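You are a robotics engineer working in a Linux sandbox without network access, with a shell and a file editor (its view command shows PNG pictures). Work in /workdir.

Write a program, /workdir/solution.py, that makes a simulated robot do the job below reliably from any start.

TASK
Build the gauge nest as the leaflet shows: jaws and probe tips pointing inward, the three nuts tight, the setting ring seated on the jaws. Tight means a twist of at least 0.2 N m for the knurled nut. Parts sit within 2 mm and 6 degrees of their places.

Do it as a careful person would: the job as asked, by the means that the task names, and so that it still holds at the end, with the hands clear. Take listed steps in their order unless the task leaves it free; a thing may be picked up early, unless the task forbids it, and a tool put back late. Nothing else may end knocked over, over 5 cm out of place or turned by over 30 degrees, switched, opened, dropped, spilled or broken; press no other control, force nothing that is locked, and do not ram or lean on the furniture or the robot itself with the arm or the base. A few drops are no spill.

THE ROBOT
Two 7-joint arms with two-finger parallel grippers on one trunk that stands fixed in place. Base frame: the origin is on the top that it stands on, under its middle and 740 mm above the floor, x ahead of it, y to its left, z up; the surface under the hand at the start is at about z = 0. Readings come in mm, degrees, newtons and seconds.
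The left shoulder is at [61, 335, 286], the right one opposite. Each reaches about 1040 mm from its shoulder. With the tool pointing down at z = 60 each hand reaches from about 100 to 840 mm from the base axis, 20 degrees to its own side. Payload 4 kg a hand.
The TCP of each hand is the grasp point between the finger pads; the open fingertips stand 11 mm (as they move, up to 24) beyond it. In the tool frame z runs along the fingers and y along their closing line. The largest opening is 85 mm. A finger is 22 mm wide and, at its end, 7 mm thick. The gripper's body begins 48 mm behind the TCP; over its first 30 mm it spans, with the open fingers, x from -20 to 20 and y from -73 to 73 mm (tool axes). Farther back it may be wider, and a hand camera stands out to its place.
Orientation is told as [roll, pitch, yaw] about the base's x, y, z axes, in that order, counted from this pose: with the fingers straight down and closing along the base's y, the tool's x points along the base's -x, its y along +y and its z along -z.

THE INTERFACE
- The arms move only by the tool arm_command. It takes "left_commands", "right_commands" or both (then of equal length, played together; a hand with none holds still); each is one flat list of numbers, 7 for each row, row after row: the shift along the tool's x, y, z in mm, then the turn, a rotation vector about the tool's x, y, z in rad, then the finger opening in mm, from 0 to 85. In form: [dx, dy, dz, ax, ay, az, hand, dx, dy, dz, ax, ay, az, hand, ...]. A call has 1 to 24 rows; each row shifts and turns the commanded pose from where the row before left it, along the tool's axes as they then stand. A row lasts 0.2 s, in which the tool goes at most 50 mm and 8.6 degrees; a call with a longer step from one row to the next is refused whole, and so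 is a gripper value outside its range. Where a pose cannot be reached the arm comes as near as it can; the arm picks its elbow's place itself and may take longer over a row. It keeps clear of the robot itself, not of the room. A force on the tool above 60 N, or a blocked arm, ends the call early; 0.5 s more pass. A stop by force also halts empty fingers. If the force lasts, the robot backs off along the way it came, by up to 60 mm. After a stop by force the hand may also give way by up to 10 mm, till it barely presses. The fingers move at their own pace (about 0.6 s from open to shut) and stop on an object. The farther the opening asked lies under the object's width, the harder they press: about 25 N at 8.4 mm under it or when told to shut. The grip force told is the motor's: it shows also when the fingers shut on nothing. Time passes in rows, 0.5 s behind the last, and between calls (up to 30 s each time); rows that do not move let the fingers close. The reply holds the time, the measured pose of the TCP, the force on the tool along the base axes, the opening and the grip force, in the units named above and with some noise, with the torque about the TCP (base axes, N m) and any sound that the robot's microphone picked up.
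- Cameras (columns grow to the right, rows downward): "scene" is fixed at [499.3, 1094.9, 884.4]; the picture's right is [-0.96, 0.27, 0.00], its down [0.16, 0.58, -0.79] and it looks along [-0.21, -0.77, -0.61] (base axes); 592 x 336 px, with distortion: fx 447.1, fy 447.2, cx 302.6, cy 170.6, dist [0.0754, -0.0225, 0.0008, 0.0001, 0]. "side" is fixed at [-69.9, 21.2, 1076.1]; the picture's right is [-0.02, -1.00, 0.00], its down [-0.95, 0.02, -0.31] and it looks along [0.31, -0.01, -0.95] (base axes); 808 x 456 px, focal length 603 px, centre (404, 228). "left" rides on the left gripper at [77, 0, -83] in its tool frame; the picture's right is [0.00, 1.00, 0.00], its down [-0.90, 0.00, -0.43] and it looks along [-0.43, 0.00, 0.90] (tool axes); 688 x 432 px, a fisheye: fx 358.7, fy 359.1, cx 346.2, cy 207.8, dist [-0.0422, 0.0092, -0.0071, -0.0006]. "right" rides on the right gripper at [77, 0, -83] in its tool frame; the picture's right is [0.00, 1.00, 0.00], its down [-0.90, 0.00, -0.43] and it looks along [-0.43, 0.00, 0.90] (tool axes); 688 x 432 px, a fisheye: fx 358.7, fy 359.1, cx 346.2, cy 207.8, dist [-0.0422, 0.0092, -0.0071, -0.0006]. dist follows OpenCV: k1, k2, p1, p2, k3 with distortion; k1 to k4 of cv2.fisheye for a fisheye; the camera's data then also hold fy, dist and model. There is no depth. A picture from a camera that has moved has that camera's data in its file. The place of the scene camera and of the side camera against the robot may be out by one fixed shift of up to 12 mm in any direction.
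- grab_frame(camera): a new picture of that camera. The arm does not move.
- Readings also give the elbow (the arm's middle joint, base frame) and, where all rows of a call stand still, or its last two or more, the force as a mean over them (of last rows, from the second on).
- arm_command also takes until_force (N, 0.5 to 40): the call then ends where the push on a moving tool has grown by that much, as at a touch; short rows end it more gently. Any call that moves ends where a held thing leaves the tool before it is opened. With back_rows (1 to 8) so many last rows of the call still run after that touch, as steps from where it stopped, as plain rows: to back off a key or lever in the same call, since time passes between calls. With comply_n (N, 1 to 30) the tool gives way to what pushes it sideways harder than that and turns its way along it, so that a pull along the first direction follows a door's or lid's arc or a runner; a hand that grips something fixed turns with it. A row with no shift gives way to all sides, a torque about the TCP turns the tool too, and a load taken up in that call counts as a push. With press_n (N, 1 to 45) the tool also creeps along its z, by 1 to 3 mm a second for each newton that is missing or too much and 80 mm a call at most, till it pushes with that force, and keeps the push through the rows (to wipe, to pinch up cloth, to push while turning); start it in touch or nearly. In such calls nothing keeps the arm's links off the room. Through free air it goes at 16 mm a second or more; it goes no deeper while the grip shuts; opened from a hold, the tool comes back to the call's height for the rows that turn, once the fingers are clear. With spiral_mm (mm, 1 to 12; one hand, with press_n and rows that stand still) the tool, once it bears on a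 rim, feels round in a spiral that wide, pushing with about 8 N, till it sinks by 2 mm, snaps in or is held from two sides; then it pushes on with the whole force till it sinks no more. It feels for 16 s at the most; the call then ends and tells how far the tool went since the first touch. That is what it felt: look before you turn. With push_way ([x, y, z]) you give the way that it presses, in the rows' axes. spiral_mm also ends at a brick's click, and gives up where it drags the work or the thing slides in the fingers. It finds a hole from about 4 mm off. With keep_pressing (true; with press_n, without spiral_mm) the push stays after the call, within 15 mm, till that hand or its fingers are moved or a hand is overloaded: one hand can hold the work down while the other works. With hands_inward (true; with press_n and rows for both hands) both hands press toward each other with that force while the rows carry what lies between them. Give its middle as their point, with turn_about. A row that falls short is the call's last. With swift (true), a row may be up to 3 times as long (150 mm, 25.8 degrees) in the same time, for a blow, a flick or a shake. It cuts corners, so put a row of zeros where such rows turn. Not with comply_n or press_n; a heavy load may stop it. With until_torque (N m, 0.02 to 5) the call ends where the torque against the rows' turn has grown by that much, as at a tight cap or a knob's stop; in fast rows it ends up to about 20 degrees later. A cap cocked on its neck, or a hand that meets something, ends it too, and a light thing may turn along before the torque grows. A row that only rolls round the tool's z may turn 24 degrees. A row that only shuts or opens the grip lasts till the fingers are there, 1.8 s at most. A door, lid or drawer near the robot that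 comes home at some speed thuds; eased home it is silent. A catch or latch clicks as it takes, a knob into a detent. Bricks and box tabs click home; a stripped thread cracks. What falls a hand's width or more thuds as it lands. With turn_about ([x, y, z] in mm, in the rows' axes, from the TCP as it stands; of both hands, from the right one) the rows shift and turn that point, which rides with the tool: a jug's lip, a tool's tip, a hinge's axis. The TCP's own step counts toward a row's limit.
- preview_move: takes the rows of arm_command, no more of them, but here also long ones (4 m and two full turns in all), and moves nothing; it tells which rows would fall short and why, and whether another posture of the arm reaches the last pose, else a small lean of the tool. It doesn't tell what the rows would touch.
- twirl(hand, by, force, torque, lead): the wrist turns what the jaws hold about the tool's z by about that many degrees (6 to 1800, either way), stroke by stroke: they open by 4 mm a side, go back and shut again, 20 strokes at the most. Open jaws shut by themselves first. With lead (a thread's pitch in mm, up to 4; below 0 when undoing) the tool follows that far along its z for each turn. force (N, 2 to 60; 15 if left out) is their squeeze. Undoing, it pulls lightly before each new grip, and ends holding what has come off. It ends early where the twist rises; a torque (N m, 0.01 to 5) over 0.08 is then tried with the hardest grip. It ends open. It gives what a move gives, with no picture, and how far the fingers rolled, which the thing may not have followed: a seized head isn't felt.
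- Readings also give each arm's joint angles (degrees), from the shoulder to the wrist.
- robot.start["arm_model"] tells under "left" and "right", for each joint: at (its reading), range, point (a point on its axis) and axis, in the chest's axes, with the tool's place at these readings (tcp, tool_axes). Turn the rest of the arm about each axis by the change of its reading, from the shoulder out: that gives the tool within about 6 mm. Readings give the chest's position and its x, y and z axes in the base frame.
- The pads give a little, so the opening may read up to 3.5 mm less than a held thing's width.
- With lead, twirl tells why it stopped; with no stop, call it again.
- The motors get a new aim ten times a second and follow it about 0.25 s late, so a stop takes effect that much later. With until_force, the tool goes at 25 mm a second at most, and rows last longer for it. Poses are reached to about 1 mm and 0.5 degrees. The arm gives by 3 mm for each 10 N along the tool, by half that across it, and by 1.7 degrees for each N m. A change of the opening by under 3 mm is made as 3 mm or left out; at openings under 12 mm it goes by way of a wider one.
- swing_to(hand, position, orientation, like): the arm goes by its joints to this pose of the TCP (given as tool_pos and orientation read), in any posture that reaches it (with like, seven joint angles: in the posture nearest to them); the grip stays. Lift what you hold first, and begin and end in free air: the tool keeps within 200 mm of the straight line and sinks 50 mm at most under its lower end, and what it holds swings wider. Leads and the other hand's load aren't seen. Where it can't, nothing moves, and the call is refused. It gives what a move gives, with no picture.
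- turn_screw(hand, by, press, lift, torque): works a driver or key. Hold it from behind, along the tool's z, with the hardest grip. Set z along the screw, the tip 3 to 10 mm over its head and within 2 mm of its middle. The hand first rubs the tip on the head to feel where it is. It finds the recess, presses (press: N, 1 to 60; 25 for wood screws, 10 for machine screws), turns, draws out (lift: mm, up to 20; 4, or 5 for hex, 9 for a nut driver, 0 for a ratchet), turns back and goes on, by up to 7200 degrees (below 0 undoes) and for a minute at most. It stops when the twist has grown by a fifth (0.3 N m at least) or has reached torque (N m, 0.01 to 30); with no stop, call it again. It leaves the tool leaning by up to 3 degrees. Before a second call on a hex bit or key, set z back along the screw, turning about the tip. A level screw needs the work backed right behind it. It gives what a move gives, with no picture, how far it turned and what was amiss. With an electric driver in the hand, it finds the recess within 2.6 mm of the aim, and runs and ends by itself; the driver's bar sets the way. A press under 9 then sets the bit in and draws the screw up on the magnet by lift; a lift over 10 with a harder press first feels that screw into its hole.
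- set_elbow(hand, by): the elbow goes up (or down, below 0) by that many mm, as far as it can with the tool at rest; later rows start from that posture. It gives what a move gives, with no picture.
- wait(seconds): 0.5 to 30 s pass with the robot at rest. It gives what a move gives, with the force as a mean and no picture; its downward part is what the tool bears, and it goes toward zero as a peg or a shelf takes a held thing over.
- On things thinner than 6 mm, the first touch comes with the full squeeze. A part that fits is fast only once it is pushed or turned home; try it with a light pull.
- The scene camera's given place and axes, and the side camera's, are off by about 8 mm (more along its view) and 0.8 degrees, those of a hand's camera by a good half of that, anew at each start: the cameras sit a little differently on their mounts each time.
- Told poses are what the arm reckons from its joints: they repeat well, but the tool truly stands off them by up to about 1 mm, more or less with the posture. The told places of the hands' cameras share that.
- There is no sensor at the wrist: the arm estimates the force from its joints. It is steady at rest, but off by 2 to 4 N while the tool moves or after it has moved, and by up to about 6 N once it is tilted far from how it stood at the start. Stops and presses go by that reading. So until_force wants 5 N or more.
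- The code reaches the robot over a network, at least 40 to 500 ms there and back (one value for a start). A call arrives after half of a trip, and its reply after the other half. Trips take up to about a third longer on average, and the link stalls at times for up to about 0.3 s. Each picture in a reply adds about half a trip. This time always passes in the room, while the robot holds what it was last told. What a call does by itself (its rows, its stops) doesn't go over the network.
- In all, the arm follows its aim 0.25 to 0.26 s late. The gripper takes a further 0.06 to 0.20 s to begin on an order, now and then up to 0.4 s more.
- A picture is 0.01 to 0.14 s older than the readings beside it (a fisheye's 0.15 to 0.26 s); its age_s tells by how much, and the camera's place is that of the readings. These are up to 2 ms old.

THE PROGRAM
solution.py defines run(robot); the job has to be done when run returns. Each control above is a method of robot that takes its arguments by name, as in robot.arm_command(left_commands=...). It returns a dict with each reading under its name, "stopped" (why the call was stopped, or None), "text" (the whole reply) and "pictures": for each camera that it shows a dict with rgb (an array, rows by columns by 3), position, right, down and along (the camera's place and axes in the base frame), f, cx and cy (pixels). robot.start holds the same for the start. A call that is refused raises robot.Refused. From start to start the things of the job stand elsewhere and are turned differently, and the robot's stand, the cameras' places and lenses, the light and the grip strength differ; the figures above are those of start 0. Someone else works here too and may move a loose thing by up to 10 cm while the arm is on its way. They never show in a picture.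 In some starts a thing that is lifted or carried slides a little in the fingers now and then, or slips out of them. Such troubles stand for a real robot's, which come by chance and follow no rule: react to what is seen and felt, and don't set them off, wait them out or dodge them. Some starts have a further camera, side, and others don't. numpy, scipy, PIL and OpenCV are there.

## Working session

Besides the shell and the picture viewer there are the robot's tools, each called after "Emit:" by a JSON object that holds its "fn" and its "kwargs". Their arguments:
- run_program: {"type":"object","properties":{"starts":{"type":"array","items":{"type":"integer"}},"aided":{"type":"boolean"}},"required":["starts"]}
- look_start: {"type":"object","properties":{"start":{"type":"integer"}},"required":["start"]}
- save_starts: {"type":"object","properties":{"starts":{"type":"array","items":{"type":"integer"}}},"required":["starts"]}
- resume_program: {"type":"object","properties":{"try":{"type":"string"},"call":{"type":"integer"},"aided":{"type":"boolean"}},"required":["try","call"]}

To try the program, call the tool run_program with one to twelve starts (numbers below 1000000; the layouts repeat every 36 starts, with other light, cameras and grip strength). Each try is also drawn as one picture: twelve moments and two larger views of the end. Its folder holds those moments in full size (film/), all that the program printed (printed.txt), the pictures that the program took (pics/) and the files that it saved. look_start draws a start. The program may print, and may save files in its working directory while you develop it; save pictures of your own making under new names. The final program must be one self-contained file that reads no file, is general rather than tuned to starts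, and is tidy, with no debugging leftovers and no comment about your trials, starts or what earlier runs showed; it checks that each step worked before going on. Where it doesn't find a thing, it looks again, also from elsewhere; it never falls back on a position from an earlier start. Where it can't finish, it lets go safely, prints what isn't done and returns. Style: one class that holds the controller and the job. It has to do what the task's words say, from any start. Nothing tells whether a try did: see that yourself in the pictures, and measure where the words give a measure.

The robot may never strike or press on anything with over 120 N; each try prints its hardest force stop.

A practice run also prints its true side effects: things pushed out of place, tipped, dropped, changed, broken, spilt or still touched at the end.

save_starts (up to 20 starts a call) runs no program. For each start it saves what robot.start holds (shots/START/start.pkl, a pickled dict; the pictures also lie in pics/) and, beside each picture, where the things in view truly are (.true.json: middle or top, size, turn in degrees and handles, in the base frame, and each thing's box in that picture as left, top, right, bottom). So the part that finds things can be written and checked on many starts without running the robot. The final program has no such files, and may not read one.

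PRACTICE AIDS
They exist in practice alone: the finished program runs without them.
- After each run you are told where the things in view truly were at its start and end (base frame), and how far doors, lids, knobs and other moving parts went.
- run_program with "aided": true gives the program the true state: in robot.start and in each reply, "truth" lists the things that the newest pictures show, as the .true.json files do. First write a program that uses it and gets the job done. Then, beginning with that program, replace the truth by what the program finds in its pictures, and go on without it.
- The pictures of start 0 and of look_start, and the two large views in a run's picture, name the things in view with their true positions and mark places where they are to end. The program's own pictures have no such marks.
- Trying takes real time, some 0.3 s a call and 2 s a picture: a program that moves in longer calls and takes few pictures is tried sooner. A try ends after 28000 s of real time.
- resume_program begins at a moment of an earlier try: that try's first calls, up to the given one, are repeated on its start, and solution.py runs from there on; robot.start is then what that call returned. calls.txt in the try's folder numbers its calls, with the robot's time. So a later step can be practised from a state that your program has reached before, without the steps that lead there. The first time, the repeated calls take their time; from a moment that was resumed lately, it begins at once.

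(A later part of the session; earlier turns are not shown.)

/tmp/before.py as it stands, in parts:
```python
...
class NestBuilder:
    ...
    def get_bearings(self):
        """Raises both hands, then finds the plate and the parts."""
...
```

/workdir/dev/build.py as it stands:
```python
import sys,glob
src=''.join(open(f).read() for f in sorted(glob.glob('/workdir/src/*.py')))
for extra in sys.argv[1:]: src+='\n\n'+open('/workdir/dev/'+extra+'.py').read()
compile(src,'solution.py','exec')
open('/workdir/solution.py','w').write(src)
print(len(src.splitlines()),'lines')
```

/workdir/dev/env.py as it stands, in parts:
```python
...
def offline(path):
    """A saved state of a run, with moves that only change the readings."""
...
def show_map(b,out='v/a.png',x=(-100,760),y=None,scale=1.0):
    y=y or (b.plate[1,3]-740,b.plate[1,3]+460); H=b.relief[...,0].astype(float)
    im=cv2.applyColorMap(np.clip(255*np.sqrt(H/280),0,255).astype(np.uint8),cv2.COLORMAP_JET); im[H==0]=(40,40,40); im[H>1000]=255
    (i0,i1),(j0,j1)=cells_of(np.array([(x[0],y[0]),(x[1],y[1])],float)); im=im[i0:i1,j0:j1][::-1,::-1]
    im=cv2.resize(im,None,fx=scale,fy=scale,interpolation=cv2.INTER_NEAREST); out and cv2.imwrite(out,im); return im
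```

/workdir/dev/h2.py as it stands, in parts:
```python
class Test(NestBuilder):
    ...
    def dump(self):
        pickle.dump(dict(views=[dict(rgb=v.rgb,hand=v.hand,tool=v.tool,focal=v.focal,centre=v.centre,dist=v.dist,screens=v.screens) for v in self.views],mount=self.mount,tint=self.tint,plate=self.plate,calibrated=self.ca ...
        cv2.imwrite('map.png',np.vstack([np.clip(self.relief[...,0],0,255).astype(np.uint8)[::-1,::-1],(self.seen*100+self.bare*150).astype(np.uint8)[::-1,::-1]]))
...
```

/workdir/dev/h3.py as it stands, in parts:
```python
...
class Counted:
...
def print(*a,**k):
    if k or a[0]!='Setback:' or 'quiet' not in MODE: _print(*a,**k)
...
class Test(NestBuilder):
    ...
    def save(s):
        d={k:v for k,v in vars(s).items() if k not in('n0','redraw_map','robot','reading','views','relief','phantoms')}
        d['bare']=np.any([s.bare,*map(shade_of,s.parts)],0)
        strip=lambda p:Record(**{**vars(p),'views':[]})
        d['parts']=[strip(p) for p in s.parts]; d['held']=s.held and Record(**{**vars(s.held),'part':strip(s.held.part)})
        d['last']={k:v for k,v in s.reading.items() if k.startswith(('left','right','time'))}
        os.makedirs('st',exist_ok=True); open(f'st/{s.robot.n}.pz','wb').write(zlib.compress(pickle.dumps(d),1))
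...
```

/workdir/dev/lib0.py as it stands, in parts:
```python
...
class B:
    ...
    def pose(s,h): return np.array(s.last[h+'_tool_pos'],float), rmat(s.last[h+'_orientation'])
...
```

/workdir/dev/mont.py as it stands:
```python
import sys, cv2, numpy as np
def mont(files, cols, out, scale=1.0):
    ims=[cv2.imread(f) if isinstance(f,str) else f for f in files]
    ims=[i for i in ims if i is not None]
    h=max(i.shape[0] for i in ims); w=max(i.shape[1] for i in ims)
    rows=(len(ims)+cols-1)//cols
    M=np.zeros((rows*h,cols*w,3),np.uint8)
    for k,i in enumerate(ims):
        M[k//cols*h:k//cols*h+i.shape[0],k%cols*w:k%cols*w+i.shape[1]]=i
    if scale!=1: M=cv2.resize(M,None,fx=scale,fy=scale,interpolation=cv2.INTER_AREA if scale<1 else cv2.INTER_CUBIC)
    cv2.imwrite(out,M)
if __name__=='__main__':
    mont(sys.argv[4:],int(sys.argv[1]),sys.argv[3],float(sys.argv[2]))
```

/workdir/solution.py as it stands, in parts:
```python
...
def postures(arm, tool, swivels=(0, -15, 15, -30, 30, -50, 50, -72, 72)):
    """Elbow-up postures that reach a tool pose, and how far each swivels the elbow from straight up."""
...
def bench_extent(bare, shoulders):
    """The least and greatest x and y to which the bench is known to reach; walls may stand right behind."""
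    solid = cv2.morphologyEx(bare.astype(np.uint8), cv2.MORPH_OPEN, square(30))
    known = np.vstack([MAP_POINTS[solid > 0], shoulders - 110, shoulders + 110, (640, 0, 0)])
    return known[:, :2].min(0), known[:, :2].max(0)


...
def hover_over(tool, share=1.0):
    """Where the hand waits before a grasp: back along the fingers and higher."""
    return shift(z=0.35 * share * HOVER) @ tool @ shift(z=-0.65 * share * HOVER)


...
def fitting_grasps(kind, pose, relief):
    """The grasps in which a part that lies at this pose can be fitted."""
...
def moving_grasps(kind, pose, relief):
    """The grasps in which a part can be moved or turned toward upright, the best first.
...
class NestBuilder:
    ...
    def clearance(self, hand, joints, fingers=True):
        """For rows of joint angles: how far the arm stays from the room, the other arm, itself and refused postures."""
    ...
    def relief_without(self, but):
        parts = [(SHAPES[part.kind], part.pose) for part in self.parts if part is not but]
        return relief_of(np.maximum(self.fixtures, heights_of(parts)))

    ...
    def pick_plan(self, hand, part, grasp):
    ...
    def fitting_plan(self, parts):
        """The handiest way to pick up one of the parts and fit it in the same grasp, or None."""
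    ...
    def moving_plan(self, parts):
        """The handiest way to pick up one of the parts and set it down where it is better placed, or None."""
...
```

```bash
cd /workdir && cat dev/why.py; echo -----; cat dev/base.py; echo -----; cat dev/h3.py; echo ----; cat dev/h7.py; echo ----; cat dev/env.py; ls runs/047_start112/pics | head -50; cat runs/047_start112/pics/$(ls runs/047_start112/pics | grep json | sed -n 6p)
```

```text
__name__='x'; exec(open('/workdir/dev/crop.py').read())
def why(b,p):
    R=b.relief_without(p); G=moving_grasps(p.kind,p.pose,R); G0=moving_grasps(p.kind,p.pose,0*R)
    o=f'{p.kind} {p.pose[:3,3].round()} {p.pose[2,:3].round(2)} fit {len(fitting_grasps(p.kind,p.pose,R))} mv {len(G)}/{len(G0)}'
    for h in HANDS:
        ik=[postures(b.arms[h],g.pose@g.hold)[0] for g in G]
        best=max([b.clearance(h,q,False).max() for q in ik if len(q)],default=-99)
        o+=f' | {h[0]}: ik {sum(len(q)>0 for q in ik)} gap {best:.0f} pick {sum(bool(b.pick_plan(h,p,g)) for g in G)}'
    return o
def last_state(run): return run+'/st/%d.pz'%max(int(f[:-3]) for f in os.listdir(f'/workdir/runs/{run}/st'))
-----
import json, pickle, time
np.set_printoptions(suppress=True, precision=2, linewidth=200)
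NAMES={'stepped jaw':'jaw','knurled nut':'nut','probe cradle':'cradle','gauge probe':'probe','setting ring':'ring'}
def layout_of(robot):
    D=json.load(open('/workdir/dev/layouts.json'))
    key=np.array(robot.start['right_tool_pos']+robot.start['left_tool_pos'])
    k=min(D,key=lambda k:np.abs(np.array(D[k]['key'])-key).sum())
    log('layout',k,np.abs(np.array(D[k]['key'])-key).sum())
    return D[k]
def true_pose(t):
    k=NAMES[t['name']]
    P=shift(*t['centre'][:2],7.0 if k=='probe' else 0)@turn(Z,t['yaw']+(180 if k in('jaw','probe') else 0))
    return P@shift(1.2) if k=='probe' else P
def dev_heights(L):
    px,py=L['plate']; H=np.zeros(MAP_SIZE,np.int16); x,y=MAP_POINTS[...,0],MAP_POINTS[...,1]
    for cx,cy,half in ((px+265,py-100,290),(px+249,py+488,215)):
        T=[t for t in L['things'] if t['name']=='leaflet' and abs(t['centre'][1]-cy)<150]
        if T: cx,cy,half=*T[0]['centre'][:2],215
        m=(np.abs(y-cy)<half)&(x>cx-110); H[m]=np.maximum(H[m],np.clip(2*(x[m]-cx+110),0,275))
    H[np.hypot(x-px-55,y-py-316)<45]=70
    H[(np.abs(x-px+45)<62)&(np.abs(y-py+394)<27)]=23
    H[(y<py-660)|(x>px+400)]=2000
    return H
def keep(name,view,**more):
    v=dict(vars(view)); v['image']=np.clip(255*(view.image/255)**(1/1.4),0,255).round().astype(np.uint8) if 'rgb' not in v else None; v.update(more)
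    pickle.dump(v,open(f'v_{name}.pkl','wb'))
_make_view=make_view
def make_view(p):
    v=_make_view(p); v.rgb=np.array(p['rgb']); return v
def log(*a):
    with open('log.txt','a') as f: print(*a,file=f)
def heading(pose):
    return float(np.degrees(np.arctan2(pose[1, 0], pose[0, 0])))
-----
import zlib, traceback, os
class Counted:
    def __init__(s,robot,n=0): s.r=robot; s.n=n; s.start=robot.start; s.Refused=robot.Refused
    def __getattr__(s,k):
        f=getattr(s.r,k)
        def call(**a): s.n+=1; s.last=f(**a); return s.last
        return call
def six(A,B):
    D=inverse(A)@B; return np.r_[D[:3,3],rotation_between(A,B)].round(1)
_print=print
def print(*a,**k):
    if k or a[0]!='Setback:' or 'quiet' not in MODE: _print(*a,**k)
MODE=open('/workdir/dev/mode.txt').read().split()
class Test(NestBuilder):
    nv=0; tag=''; rec=None; gf=0
    def note(s,*a): log(f'[{s.robot.n} {s.reading["time"]:.0f}s]',*a)
    def state(s):
        h=s.hand; r=s.reading
        return f'F {np.round(r[h+"_contact_force"],0)} Mz {r[h+"_wrist_torque"][2]} w {s.width(h)} err {(s.tool(h)-s.aim[h])[:3,3].round(1)} {(r["stopped"] or "")[:50]}'
    def save(s):
        d={k:v for k,v in vars(s).items() if k not in('n0','redraw_map','robot','reading','views','relief','phantoms')}
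        d['bare']=np.any([s.bare,*map(shade_of,s.parts)],0)
        strip=lambda p:Record(**{**vars(p),'views':[]})
        d['parts']=[strip(p) for p in s.parts]; d['held']=s.held and Record(**{**vars(s.held),'part':strip(s.held.part)})
        d['last']={k:v for k,v in s.reading.items() if k.startswith(('left','right','time'))}
        os.makedirs('st',exist_ok=True); open(f'st/{s.robot.n}.pz','wb').write(zlib.compress(pickle.dumps(d),1))
    def next_step(s):
        s.save(); n=sum(p.seat is not None for p in s.parts); s.n0=min(getattr(s,'n0',99),n)
        if 'once' in MODE and n>s.n0: return False
        try: return super().next_step()
        except Setback as e: s.note('SETBACK',e); raise
    def look(s):
        v=super().look(); v.n=s.robot.n; os.makedirs('vw',exist_ok=True)
        pickle.dump(dict(jpg=cv2.imencode('.png',v.rgb)[1],hand=v.hand,tool=v.tool,pose=v.pose,focal=v.focal,centre=v.centre,dist=v.dist,screens=v.screens,tint=s.tint[v.hand],plate=s.plate,truth=s.robot.last.get('truth'),parts=[Record(**{**vars(p),'views':[]}) for p in s.parts]),open(f'vw/{v.n}.pkl','wb'))
        return v
    def call(s,c,**a):
        try: return super().call(c,**a)
        finally:
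            r=s.reading; more=[(k,v) for k,v in r.items() if not k.startswith(('left_','right_','chest')) and k not in('text','pictures','truth','stopped','time') and 'allow a turn' not in k and not k.startswith('stopped')]
            more=[m for m in more if m[0]!='stops so far']
            if more or (r['stopped'] and 'until_force' not in a): s.note('   TEXT',(r['stopped'] or '')[:70],more)
    def inspect(s,point,reach,unlike=(),aside=0.0,lean=0.0):
        v=super().inspect(point,reach,unlike,aside,lean); s.note('inspect',s.hand,point.round(),reach,lean,'->',v.tool[:3,3].round() if v else None); return v
    def calibrate(s):
        m=s.mount[s.hand]; ok=super().calibrate(); s.note('calibrate',s.hand,ok,six(m,s.mount[s.hand]),s.plate[:3,3],round(heading(s.plate),2)); return ok
    def get_bearings(s):
        super().get_bearings(); s.note('STOCK',' '.join(f'{p.kind[0]}({p.pose[0,3]:.0f},{p.pose[1,3]:.0f}){p.score:.2f}' for p in sorted(s.parts,key=lambda p:p.kind)),bench_extent(s.bare,s.shoulders))
    def park(s,h):
        n=s.robot.n; super().park(h)
        if s.robot.n>n: s.note('park',h,s.aim[h][:3,3].round(),s.joints(h))
    def refine(s,p,v):
        P=p.pose; super().refine(p,v); s.note(' refine',p.kind,six(P,p.pose),round(p.score,2),*([] if p.pose[2,2]>.999 and p.pose[2,3]<7.5 else [p.pose[2].round(2)]))
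    def pick(s,p):
        g=p.grasp; s.note('PICK',p.hand,p.part.kind,p.part.pose[:3,3].round(),'tilt %.0f w %d cost %.0f'%(np.degrees(np.arccos(min(-(g.pose@g.hold)[2,2],1))),g.width,p.cost),'seat %d'%p.seating.seat if hasattr(p,'seating') else 'MOVE')
        super().pick(p); s.note(' lifted',s.state())
    def advance(s,kind):
        if 'drag' in MODE:
            s.dn=getattr(s,'dn',0)+1; ks=['nut','cradle','probe','jaw','ring']*2
            if s.dn>1: s.note('NOW',[(p.pose[:3,3].round(),p.pose[2,:3].round(1)) for p in s.loose(s.dk) if np.linalg.norm(p.pose[:2,3]-s.dp)<130])
            if s.dn>len(ks): raise KeyError
            global touches,_touches
            _touches=globals().get('_touches',touches); lean=(0,35,50,20)[(s.dn+int(s.robot.start['right_tool_pos'][0]))%4]
            touches=lambda *a:[t for t in _touches(*a) if t.cost==lean]
            plan=cheapest(filter(None,map(s.drag_plan,s.loose(ks[s.dn-1])[-2:])))
            s.dk=ks[s.dn-1]; s.dp=plan.part.pose[:2,3] if plan else np.zeros(2)
            return plan and s.drag(plan)
        super().advance(kind)
    def drag(s,p):
        s.note('DRAG',p.hand,p.part.kind,p.part.pose[:3,3].round(),(p.end-p.start)[:3,3].round(),p.start[:3,2].round(2),round(p.cost)); super().drag(p)
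    def measure_hold(s,v):
        H=s.held.hold
        try: super().measure_hold(v)
        finally: s.note(' hold',six(inverse(H),inverse(s.held.hold)),'sup %.2f'%edge_support(v,SHAPES[s.held.kind],v.tool@inverse(s.held.hold)))
    def sight_plate(s,v):
        P=super().sight_plate(v); s.note(' plate',six(s.plate,P),'sup %.2f'%edge_support(s.screened(v),PLATE,P)); return P
    def send(s,steps,openings=None,**o):
        r=super().send(steps,openings,**o)
        if s.rec is not None: s.rec.append(round(100*s.reading[s.hand+'_wrist_torque'][2])); s.gf=max(s.gf,s.reading[s.hand+'_gripper_force'])
        if 'turn_about' in o and (r or s.robot.n%8==0): s.note('  run',s.state(),s.joints(s.hand).round())
        if 'spiral_mm' in o: s.note('  spiral',s.tool(s.hand)[:3,3],s.state()[:40])
        if 'push_way' in o: s.note('  dragged',s.tool(s.hand)[:3,3],s.state()[:40])
        if 'until_torque' in o: s.note('  stroke',s.state(),s.joints(s.hand).round())
        if 'until_force' in o and r: s.note('  touch',s.tool(s.hand)[:3,3],'w',s.width(s.hand))
        return r
    def lower(s,g):
        ok=super().lower(g); s.note(' lower',ok,six(g,s.tool(s.hand))); return ok
    def run_down(s,*a):
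        if 'fast' not in MODE: super().run_down(*a)
    def nip_up(s,*a):
        if 'fast' in MODE: return True
        s.rec=[]; ok=super().nip_up(*a); R=np.array(s.rec[:len(s.rec)//17*17]).reshape(-1,17); s.note(' nip',ok,s.gf,len(R),*([(R[:,6:16].mean(0)-R[:,:5].mean()).round().astype(int),(R[:,6:16].mean(1)-R[:,:5].mean(1)).round().astype(int)] if len(R) else [])); s.rec=None; return ok
    def seat_score(s,p,V):
        if 'fast' in MODE and p.kind=='nut' and p.tight: p.pose=shift(z=NUT_START)@p.pose; return 1
        sc=super().seat_score(p,V); s.note(' sits',p.kind,sc and round(sc,2)); return sc
    def fit(s,seating):
        if 'toss' in MODE:
            if not hasattr(s,'rng'): s.rng=np.random.default_rng(int(abs(s.robot.start['right_tool_pos'][0])*100)); s.tossed={}
            k=s.held.kind
            if s.tossed.get(k,0)<(1 if k in('ring','probe') else 2) and s.rng.random()<0.6:
                for _ in range(30):
                    a=s.aim[s.hand]; p=a[:3,3]+s.rng.random()*(s.plate[:3,3]-a[:3,3])*[1,1,0]; p[2]=95+20*s.rng.random()
                    T=shift(*p)@turn(Z,s.rng.random()*360)@turn(Y,s.rng.random()*(20 if k=='ring' else 30 if k=='nut' else 60))@turn(Z,s.rng.random()*360)@DOWN
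                    f=s.posture(s.hand,T,margin=20)
                    if f and s.route(f.joints):
                        s.tossed[k]=s.tossed.get(k,0)+1; s.travel(f.joints,T); s.held=None; s.grip(85); s.lost_at,s.reviewed=p*[1,1,0],False
                        raise Setback(f'TOSSED {k} {p.round()}')
        super().fit(seating)
    def release(s,pose,seat=None):
        s.note(' release',pose[:3,3].round(),seat); return super().release(pose,seat)
def restore(robot,path,cls=Test):
    b=cls.__new__(cls); vars(b).update(pickle.loads(zlib.decompress(open(path,'rb').read())))
    b.robot,b.reading,b.views,b.phantoms=Counted(robot,int(path.split('/')[-1][:-3])),{**b.last,'stopped':None},[],[]
    b.redraw_map=b.update_relief; b.misses=getattr(b,'misses',[]); b.patience=40; b.spared=set()
    b.update_relief(); return b
def run(robot):
    RESUME=open('/workdir/dev/resume.txt').read().strip()
    if RESUME: RESUME=min((f'/workdir/runs/{p}.pz' for p in RESUME.split()),key=lambda p:np.abs(np.array([pickle.loads(zlib.decompress(open(p,'rb').read()))['last'][k] for k in ('left_tool_pos','right_tool_pos')])-[robot.start['left_tool_pos'],robot.start['right_tool_pos']]).sum())
    b=restore(robot,RESUME) if RESUME else Test(Counted(robot))
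    try: b.build()
    except Exception: log(traceback.format_exc()); print(traceback.format_exc()[-600:])
    b.note('END',b.not_done(),'cpu',time.process_time())
----
class Jaws(Test):
    def get_bearings(s):
        super().get_bearings()
        if abs(s.plate[0,3]-288)>20:
            s.use('left')
            for v in s.views[-3:]:
                s.note('SEEN',six(s.plate,s.sight_plate(v)))
            raise KeyError
    def next_step(s):
        if not s.free_seats('jaw'): return False
        return super().next_step()
def run(robot):
    b=Jaws(Counted(robot))
    try: b.build()
    except KeyError: pass
    except Exception: log(traceback.format_exc()); print(traceback.format_exc()[-600:])
    import resource
    b.note('END',b.not_done(),'cpu',time.process_time(),'MB',resource.getrusage(0).ru_maxrss/1e3)
----
import sys,glob,pickle,json,time,os
_src=''.join(open(f).read() for f in sorted(glob.glob('/workdir/src/*.py'))); open('/workdir/dev/all.py','w').write(_src); exec(compile(_src,'/workdir/dev/all.py','exec'))
exec(open('/workdir/dev/base.py').read())
sys.path.insert(0,'/workdir/dev')
from mont import mont
from cam import start,truth
LAY=json.load(open('/workdir/dev/layouts.json'))
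def tool_of(r,h):
    T=shift(*r[h+'_tool_pos']); T[:3,:3]=Rotation.from_euler('xyz',r[h+'_orientation'],degrees=True).as_matrix(); return T@DOWN
def bgr(v): return np.ascontiguousarray(v.rgb[...,::-1])
def load_survey(path):
    D=pickle.load(open(glob.glob(f'/workdir/runs/{path}/survey.pkl')[0],'rb')); V=[]
    for d in D['views']:
        v=make_view(dict(rgb=d['rgb'],right=X,down=Y,along=Z,position=(0,0,0),f=d['focal'][0],fy=d['focal'][1],cx=d['centre'][0],cy=d['centre'][1],dist=d['dist'],model='fisheye'))
        v.hand,v.tool,v.screens=d['hand'],d['tool'],d['screens']; v.pose=v.tool@D['mount'][v.hand]
        v.colours,v.free=colours_of(v,D['tint'][v.hand]),open_pixels(v); V.append(v)
    D['views']=V; return Record(**D)
def true_parts(i): return [Record(kind=NAMES[t['name']],pose=true_pose(t),seat=None) for t in LAY[str(i%36)]['things'] if t['name'] in NAMES]
def draw(v,shape,pose,size=110,px=220,label=''):
    e=seen_edges(v,shape,pose); c=np.round(project(v,pose[:3,3])) if not len(e.px) else np.round((e.px.min(0)+e.px.max(0))/2); s=px/size
    M=np.array([[s,0,-(c[0]-size/2)*s],[0,s,-(c[1]-size/2)*s]])
    im=cv2.warpAffine(bgr(v),M,(px,px),flags=cv2.INTER_CUBIC)
    for p in e.px@M[:,:2].T+M[:,2]: cv2.circle(im,(int(p[0]*16),int(p[1]*16)),10,(0,0,255),-1,cv2.LINE_AA,4)
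    cv2.putText(im,label,(2,12),0,.42,(0,255,255)); return im
def load_view(run,n):
    d=pickle.load(open(f'/workdir/runs/{run}/vw/{n}.pkl','rb'))
    v=make_view(dict(rgb=cv2.imdecode(d['jpg'],1),right=X,down=Y,along=Z,position=(0,0,0),f=d['focal'][0],fy=d['focal'][1],cx=d['centre'][0],cy=d['centre'][1],dist=d['dist'],model='fisheye'))
    v.hand,v.tool,v.screens,v.pose,v.plate=d['hand'],d['tool'],d['screens'],d['pose'],d['plate']
    v.colours,v.free=colours_of(v,d['tint']),open_pixels(v); return v
def offline(path):
    """A saved state of a run, with moves that only change the readings."""
    g=dict(globals()); g['__name__']='x'; src=open('/workdir/dev/plan.py').read(); exec(src[src.index('class Fake'):src.index('def why')],g)
    class Off(g['Fake']):
        update_relief=NestBuilder.update_relief
    import zlib
    b=Off.__new__(Off); vars(b).update(pickle.loads(zlib.decompress(open('/workdir/runs/'+path,'rb').read())))
    b.reading,b.views,b.phantoms,b.ev,b.dq={**b.last,'stopped':None},[],[],[],0
    for p in b.parts: p.views=[]
    b.refused={h:[] for h in HANDS}; b.spared=set(); b.misses=getattr(b,'misses',[]); b.robot=Record(Refused=KeyError)
    b.update_relief(); return b
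def show_map(b,out='v/a.png',x=(-100,760),y=None,scale=1.0):
    y=y or (b.plate[1,3]-740,b.plate[1,3]+460); H=b.relief[...,0].astype(float)
    im=cv2.applyColorMap(np.clip(255*np.sqrt(H/280),0,255).astype(np.uint8),cv2.COLORMAP_JET); im[H==0]=(40,40,40); im[H>1000]=255
    (i0,i1),(j0,j1)=cells_of(np.array([(x[0],y[0]),(x[1],y[1])],float)); im=im[i0:i1,j0:j1][::-1,::-1]
    im=cv2.resize(im,None,fx=scale,fy=scale,interpolation=cv2.INTER_NEAREST); out and cv2.imwrite(out,im); return im
000_left.json
000_left.png
000_right.json
000_right.png
000_scene.json
000_scene.png
000_side.json
000_side.png
009_right.json
009_right.png
013_right.json
013_right.png
016_right.json
016_right.png
021_right.json
021_right.png
025_right.json
025_right.png
029_right.json
029_right.png
033_right.json
033_right.png
039_right.json
039_right.png
044_right.json
044_right.png
048_right.json
048_right.png
057_left.json
057_left.png
061_left.json
061_left.png
066_left.json
066_left.png
069_left.json
069_left.png
073_left.json
073_left.png
076_left.json
076_left.png
081_left.json
081_left.png
086_left.json
086_left.png
093_right.json
093_right.png
102_right.json
102_right.png
109_right.json
109_right.png
{"position": [356.9, -549.1, 411.3], "right": [-0.8663, 0.4995, 0.0023], "down": [0.4515, 0.781, 0.4315], "along": [0.2138, 0.3748, -0.9021], "f": 358.7, "cx": 346.2, "cy": 207.8, "fy": 359.1, "dist": [-0.0422, 0.0092, -0.0071, -0.0006], "model": "fisheye", "age_s": 0.21}
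```

```bash
cd /workdir && cat dev/mode.txt; echo; cat dev/resume.txt; cat > dev/h8.py <<'E'
def run(robot):
    b=Test(Counted(robot))
    try:
        b.get_bearings(); b.save()
        V=[dict(jpg=cv2.imencode('.png',v.rgb)[1],hand=v.hand,tool=v.tool,pose=v.pose) for v in b.views]
        pickle.dump(V,open('views.pkl','wb'))
    except Exception: log(traceback.format_exc()); print(traceback.format_exc()[-600:])
E
echo -n > dev/resume.txt; echo quiet > dev/mode.txt; python3 dev/build.py base h3 h8
```

```text
quiet

2281 lines
```

Emit:
{"fn": "run_program", "kwargs": {"starts": [112], "aided": true}}

```text
start 112: the program ran to its end; ended at 103 s after 29 calls; force stops 0; side effects: none; picture: runs/048_start112/film.png
truly, at the start (base frame, mm): stepped jaw middle [302.0, -350.0, 12.0], turned -93.0 degrees; probe cradle middle [442.0, -777.0, 18.0], turned -134.0 degrees; gauge probe middle [343.0, -699.0, 7.0], turned 177.0 degrees; stepped jaw middle [427.0, -303.0, 12.0], turned -84.0 degrees; probe cradle middle [88.0, -882.0, 18.0], turned -123.0 degrees; gauge probe middle [169.0, -838.0, 7.0], turned 63.0 degrees; stepped jaw middle [206.0, -395.0, 12.0], turned 66.0 degrees; probe cradle middle [361.0, -791.0, 18.0], turned 5.0 degrees; gauge probe middle [340.0, -1093.0, 7.0], turned -7.0 degrees; setting ring middle [133.0, -629.0, 13.0], turned -116.0 degrees; knurled nut middle [388.0, -1006.0, 7.0], turned 36.0 degrees; knurled nut middle [462.0, -631.0, 7.0], turned -24.0 degrees; knurled nut middle [222.0, -735.0, 7.0], turned -35.0 degrees; rubber boot middle [393.0, -172.0, 35.0], turned 180.0 degrees; cage ring middle [403.0, 37.0, 6.0], turned 180.0 degrees; leaflet middle [587.0, 0.0, 133.0], turned -90.0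 degrees
truly, at the end (base frame, mm): stepped jaw middle [302.0, -350.0, 12.0], turned -93.0 degrees; probe cradle middle [442.0, -777.0, 18.0], turned -134.0 degrees; gauge probe middle [343.0, -699.0, 7.0], turned 177.0 degrees; stepped jaw middle [427.0, -303.0, 12.0], turned -84.0 degrees; probe cradle middle [88.0, -882.0, 18.0], turned -123.0 degrees; gauge probe middle [169.0, -838.0, 7.0], turned 63.0 degrees; stepped jaw middle [206.0, -395.0, 12.0], turned 66.0 degrees; probe cradle middle [361.0, -791.0, 18.0], turned 5.0 degrees; gauge probe middle [340.0, -1093.0, 7.0], turned -7.0 degrees; setting ring middle [133.0, -629.0, 13.0], turned -116.0 degrees; knurled nut middle [462.0, -631.0, 7.0], turned -24.0 degrees; knurled nut middle [222.0, -735.0, 7.0], turned -35.0 degrees; dust plug middle [313.0, 295.0, 15.0], turned 180.0 degrees; outer race middle [263.0, 210.0, 13.0], turned -78.0 degrees; ball cage middle [368.0, 210.0, 9.0], turned -98.0 degrees; thumb nut middle [253.0, 545.0, 7.0], turned 180.0 degrees
```

```bash
cd /workdir && cp final_047.py solution.py; cat runs/048_start112/log.txt; ls runs/048_start112/st; cat > dev/t13.py <<'E'
exec(open('/workdir/dev/env.py').read())
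b=offline('048_start112/st/29.pz')
show_map(b,scale=1.5)
print(bench_extent(b.bare,b.shoulders))
for p in b.parts:
    print(p.kind,p.pose[:3,3].round(),round(p.score,2), bool(b.fitting_plan([p])))
E
python3 dev/t13.py
```

```text
[3 19s] park left [346. 380. 320.] [ -99.6   -7.8  -78.1  104.8   -8.1   76.7 -166.4]
[7 28s] inspect right [ 240. -160.    0.] 430 0.0 -> [ 264. -202.  329.]
[10 33s] inspect right [ 420. -440.    0.] 430 0.0 -> [ 395. -482.  329.]
[13 37s] inspect right [ 333. -485.    0.] 350 0 -> [ 435. -565.  230.]
[16 46s] inspect right [ 333. -485.    0.] 260 0 -> [ 332. -486.  167.]
[19 54s] inspect right [ 333. -485.    0.] 350 0 -> [ 436. -405.  229.]
[19 54s] calibrate right True [ 7.   1.2 -2.8  0.4 -0.1  0.2] [ 338.49 -489.11    0.  ] -0.3
[22 82s] inspect right [ 380. -780.    0.] 430 0.0 -> [ 374. -734.  327.]
[22 82s] inspect right [ 800. -320.    0.] 430 0.0 -> None
[22 82s] inspect right [ 800. -200.    0.] 430 0.0 -> None
[25 90s] inspect right [  280. -1060.     0.] 430 0.0 -> [ 339. -946.  304.]
[25 90s] inspect right [ 780. -440.    0.] 430 0.0 -> None
[29 102s] inspect right [120. 160.   0.] 430 0.0 -> [172. 154. 326.]
[29 102s] STOCK c(442,-778)1.10 c(361,-792)1.27 c(88,-882)1.20 j(206,-395)1.26 j(304,-350)1.17 j(428,-303)1.17 n(221,-736)1.24 n(463,-633)1.27 n(388,-1008)1.24 p(344,-702)1.34 p(166,-841)1.73 p(338,-1094)1.31 r(264,210)0.95 (array([  -52., -1150.]), array([752., 758.]))
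29.pz
(array([  -52., -1150.]), array([752., 758.]))
jaw [ 206. -395.   -0.] 1.26 False
nut [ 221. -736.    0.] 1.24 True
nut [ 463. -633.    0.] 1.27 True
jaw [ 304. -350.    0.] 1.17 True
probe [ 344. -702.    7.] 1.34 True
probe [ 166. -841.    7.] 1.73 True
jaw [ 428. -303.    0.] 1.17 True
nut [  388. -1008.     0.] 1.24 False
cradle [ 442. -778.    0.] 1.1 True
cradle [ 361. -792.    0.] 1.27 True
cradle [  88. -882.    0.] 1.2 True
probe [  338. -1094.     7.] 1.31 False
ring [264. 210.   0.] 0.95 True
```

View /workdir/v/a.png

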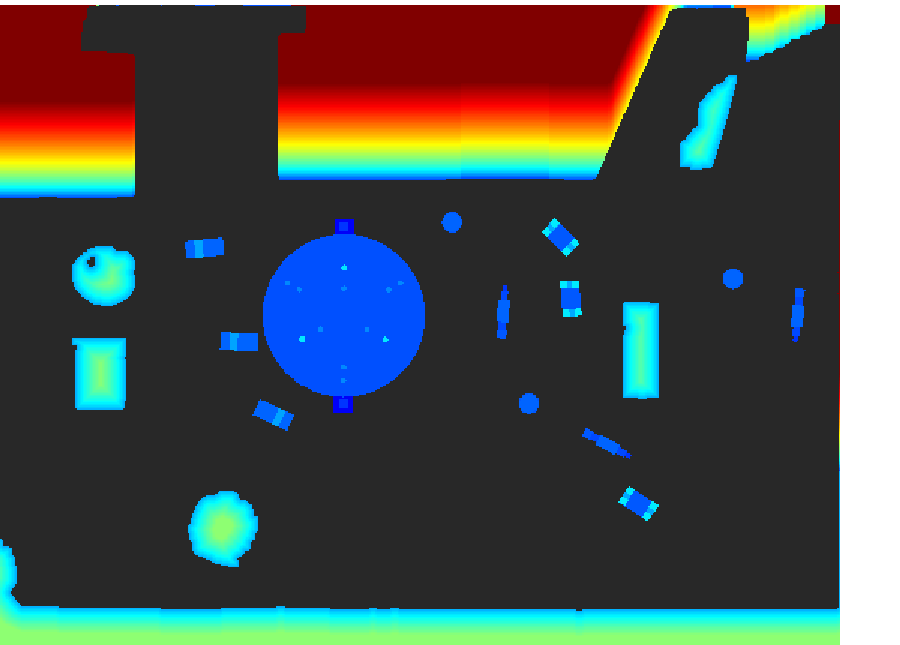

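```bash
cd /workdir && cat > dev/t13.py <<'E'
exec(open('/workdir/dev/env.py').read())
b=offline('048_start112/st/29.pz')
b.hand='right'
for p in b.parts:
  if p.pose[1,3]<-1000:
    R=b.relief_without(p); G=fitting_grasps(p.kind,p.pose,R)
    print(p.kind,len(G))
    for g in G[:40:3]:
        goal=g.pose@g.hold
        q=postures(b.arms['right'],hover_over(goal))[0]
        if len(q):
            c=b.clearance('right',q,False); 
            print(np.round(goal[:3,0],2),np.round(goal[:3,2],2),len(q),c.round(),bool(b.pick_plan('right',p,g)))
E
python3 dev/t13.py; sed -n 460,600p solution.py | grep -n "def body_balls" -A 32
```

```text
nut 24
probe 2
93:def body_balls(arm, joints, opening, load=0):
94-    """Centres (n x m x 3) and radii of balls that cover the arm, and how many of the first belong to the hand.
95-
96-    With no opening the fingers are left out; load is the radius of a part between them.
97-    """
98-    hand = HAND_BALLS
99-    if opening is not None:
100-        half, tip = opening / 2, tip_reach(opening)
101-        fingers = [(0, side * y, z, r) for side in (-1, 1)
102-                   for y, z, r in ((half + 4, tip - 10, 13), (half + 8, tip - 28, 14), (half + 15, tip - 50, 23))]
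103-        hand = np.vstack([hand, fingers, (0, 0, tip - 10, load)])
104-    frames = joint_frames(arm, joints)
105-    places, tools = joint_places(arm, frames), frames[:, 6] @ arm.tool
106-    shares = np.linspace(0, 1, 8)[:, None]
107-    centres = [hand[:, :3] @ tools[:, :3, :3].transpose(0, 2, 1) + tools[:, None, :3, 3],
108-               places[:, None, 5] + shares[:-1] * (places[:, None, 3] - places[:, None, 5]),
109-               places[:, None, 3] + shares[:-1] * (places[:, None, 1] - places[:, None, 3])]
110-    radii = [hand[:, 3], [58, 52, 48, 48, 48, 50, 56], [70, 60, 54, 54, 54, 54, 60]]
111-    return np.concatenate(centres, 1), np.concatenate(radii), len(hand)
112-
113-
114-def off_segment(points, a, b):
115-    a, line = np.asarray(a, float), np.asarray(b, float) - a
116-    share = np.clip(((points - a) * line).sum(-1) / (line * line).sum(-1), 0, 1)
117-    return np.linalg.norm(points - a - share[..., None] * line, axis=-1)
118-
119-
120-def off_solid(points, solid):
121-    """A lower bound of the distance from a convex solid; below zero inside it."""
122-    return (points @ solid[:, :3].T + solid[:, 3]).max(-1)
123-
124-
125-TRUNK_BAR = solid_of(box_corners((-120, 78), (-29, 29), (85, 120)), 0)
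```

```bash
cd /workdir && sed -n 460,552p solution.py; grep -n "def hover_over" -A 12 solution.py; cat > dev/t13.py <<'E'
exec(open('/workdir/dev/env.py').read())
b=offline('048_start112/st/29.pz')
print(b.shoulders)
b.hand='right'
for p in b.parts:
  if p.pose[1,3]<-1000:
    R=b.relief_without(p); G=fitting_grasps(p.kind,p.pose,R)
    for g in G[:4]:
        goal=g.pose@g.hold
        print(goal[:3,3].round(),goal[:3,2].round(2),len(postures(b.arms['right'],hover_over(goal))[0]),len(postures(b.arms['right'],goal)[0]))
    G=moving_grasps(p.kind,p.pose,R)
    print(len(G),sum(len(postures(b.arms['right'],g.pose@g.hold)[0])>0 for g in G),sum(len(postures(b.arms['right'],hover_over(g.pose@g.hold))[0])>0 for g in G), sum(bool(b.pick_plan('right',p,g)) for g in G))
    print(b.moving_plan([p]) is not None)
E
python3 dev/t13.py
```

```text
    frames[..., :3, :3], frames[..., 3, 3] = spins, 1
    frames[..., :3, 3] = arm.points - (spins @ arm.points[..., None])[..., 0]
    for k in range(1, 7):
        frames[:, k] = frames[:, k - 1] @ frames[:, k]
    return frames


def joint_places(arm, frames):
    return (frames[..., :3, :3] @ arm.points[..., None])[..., 0] + frames[..., :3, 3]


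def make_arm(model, chest, tool):
    """The arm's joints, told at the posture where all angles are zero and it stands straight up."""
    told = Record(at=np.array(model['at']), axes=unit(np.array(model['axis'])), tool=tool,
                  points=np.array(model['point']) + chest)
    frames = joint_frames(told, np.zeros(7))[0]
    points = joint_places(told, frames)
    axes = (frames[:, :3, :3] @ told.axes[..., None])[..., 0]
    arm = Record(at=np.zeros(7), axes=axes, points=points, tool=frames[6] @ tool, limits=np.array(model['range']),
                 signs=np.sign(axes[np.arange(7), [2, 1, 2, 1, 2, 1, 2]]),
                 shoulder=np.array([*points[0, :2], points[1, 2]]),
                 upper=points[3, 2] - points[1, 2], fore=points[5, 2] - points[3, 2])
    arm.wrist = carry(inverse(arm.tool), points[5])
    return arm


def tool_at(arm, joints):
    return joint_frames(arm, joints)[:, 6] @ arm.tool


def settle(arm, joints, goals, rounds=4):
    """The postures next to these that put the tool at the goals, and whether they do."""
    for _ in range(rounds):
        frames = joint_frames(arm, joints)
        tools = frames[:, 6] @ arm.tool
        twist = Rotation.from_matrix(goals[..., :3, :3] @ tools[:, :3, :3].transpose(0, 2, 1)).as_rotvec()
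        error = np.hstack([goals[..., :3, 3] - tools[:, :3, 3], 200 * twist])
        axes = (frames[..., :3, :3] @ arm.axes[..., None])[..., 0]
        jacobian = np.concatenate([np.cross(axes, tools[:, None, :3, 3] - joint_places(arm, frames)), 200 * axes], 2)
        gram = jacobian.transpose(0, 2, 1) @ jacobian + 25 * np.eye(6)
        joints = joints + np.degrees(jacobian @ np.linalg.solve(gram, error[..., None]))[..., 0]
    return joints, np.linalg.norm(error, axis=1) < 1.0


def joint_room(arm, joints):
    """Degrees left to the nearest joint limit; the elbow's count fourfold, as the reach hangs on them."""
    return (np.minimum(joints - arm.limits[:, 0], arm.limits[:, 1] - joints) * [1, 1, 1, 4, 1, 1, 1]).min(-1)


def postures(arm, tool, swivels=(0, -15, 15, -30, 30, -50, 50, -72, 72)):
    """Elbow-up postures that reach a tool pose, and how far each swivels the elbow from straight up."""
    line = carry(tool, arm.wrist) - arm.shoulder
    reach = np.linalg.norm(line)
    cosine = (reach ** 2 - arm.upper ** 2 - arm.fore ** 2) / (2 * arm.upper * arm.fore)
    bend = np.degrees(np.arccos(np.clip(cosine, -1, 1)))
    ahead, along = line / reach, (arm.upper ** 2 - arm.fore ** 2 + reach ** 2) / (2 * reach)
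    up, found = unit(Z - ahead * ahead[2]), []
    for swivel in swivels if 14 < bend < arm.limits[3, 1] else ():
        upper = along * ahead + np.sqrt(arm.upper ** 2 - along ** 2) * (turn(ahead, swivel)[:3, :3] @ up)
        sign = 1 if upper[:2] @ line[:2] > 0 else -1
        pan = np.degrees(np.arctan2(sign * upper[1], sign * upper[0]))
        lean = sign * np.degrees(np.arccos(upper[2] / arm.upper))
        frame = turn(Z, pan) @ turn(Y, lean)
        fore = frame[:3, :3].T @ (line - upper)
        roll = np.degrees(np.arctan2(fore[1], fore[0]))
        rest = ((frame @ turn(Z, roll) @ turn(Y, bend))[:3, :3].T @ tool[:3, :3]) @ arm.tool[:3, :3].T
        for side in (1, -1):
            wrist = np.degrees([np.arctan2(side * rest[1, 2], side * rest[0, 2]),
                                side * np.arccos(np.clip(rest[2, 2], -1, 1)),
                                np.arctan2(side * rest[2, 1], -side * rest[2, 0])])
            if abs(wrist[0]) < 125 and pan * np.sign(arm.shoulder[1]) > -135:
                found.append([*(np.array([pan, lean, roll, bend, *wrist]) * arm.signs), swivel])
    if not found:
        return np.zeros((0, 7)), np.zeros(0)
    found = np.array(found)
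    joints, reached = settle(arm, found[:, :7], tool)
    good = reached & (joint_room(arm, joints) > 3)
    return joints[good], found[good, 7]


def aloofness(arm, joints):
    """How far the wrist and the elbow keep back from the front and out to the arm's own side."""
    places = joint_places(arm, joint_frames(arm, joints)) - arm.shoulder
    return (places[:, 5] + places[:, 3]) @ np.array([-0.7, np.sign(arm.shoulder[1]), 0])


# Balls (x, y, z, radius) that cover the hand with its camera and the wrist, in tool axes.
HAND_BALLS = np.array([(0, 0, -88, 42), (0, 0, -125, 46), (0, 0, -165, 48), (0, 0, -205, 48), (0, 0, -245, 50),
                       (0, 0, -280, 52), (86, 0, -98, 30), (55, 0, -120, 24), (55, -26, -162, 28),
                       (55, 26, -162, 28), (0, -38, -66, 27), (0, 38, -66, 27)], float)


def body_balls(arm, joints, opening, load=0):
1018:def hover_over(tool, share=1.0):
1019-    """Where the hand waits before a grasp: back along the fingers and higher."""
1020-    return shift(z=0.35 * share * HOVER) @ tool @ shift(z=-0.65 * share * HOVER)
1021-
1022-
1023-def finger_points(width, opening):
1024-    """Points on the fingers, over their way from the opening to the part's width, in tool axes."""
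1025-    return np.array([(x, side * y, tip_reach(width) - back)
1026-                     for back, thick, half in ((0, 7, 11), (12, 11, 11), (24, 15, 11), (38, 30, 20))
1027-                     for x in np.linspace(-half, half, 5) for side in (-1, 1)
1028-                     for y in np.linspace(width / 2 + 1, opening / 2 + thick, 3)])
1029-
1030-
[[  60.1  330.1  285.8]
 [  60.1 -329.9  285.8]]
[  388. -1008.    26.] [ 0.  0. -1.] 0 0
[  388. -1008.    26.] [ 0.  0. -1.] 0 0
[  388. -1008.    26.] [ 0.  0. -1.] 0 0
[  388. -1008.    26.] [ 0.  0. -1.] 0 0
576 208 204 162
True
[  338. -1094.    26.] [-0.  0. -1.] 0 0
[  338. -1094.    26.] [ 0. -0. -1.] 0 0
30 7 7 4
True
```

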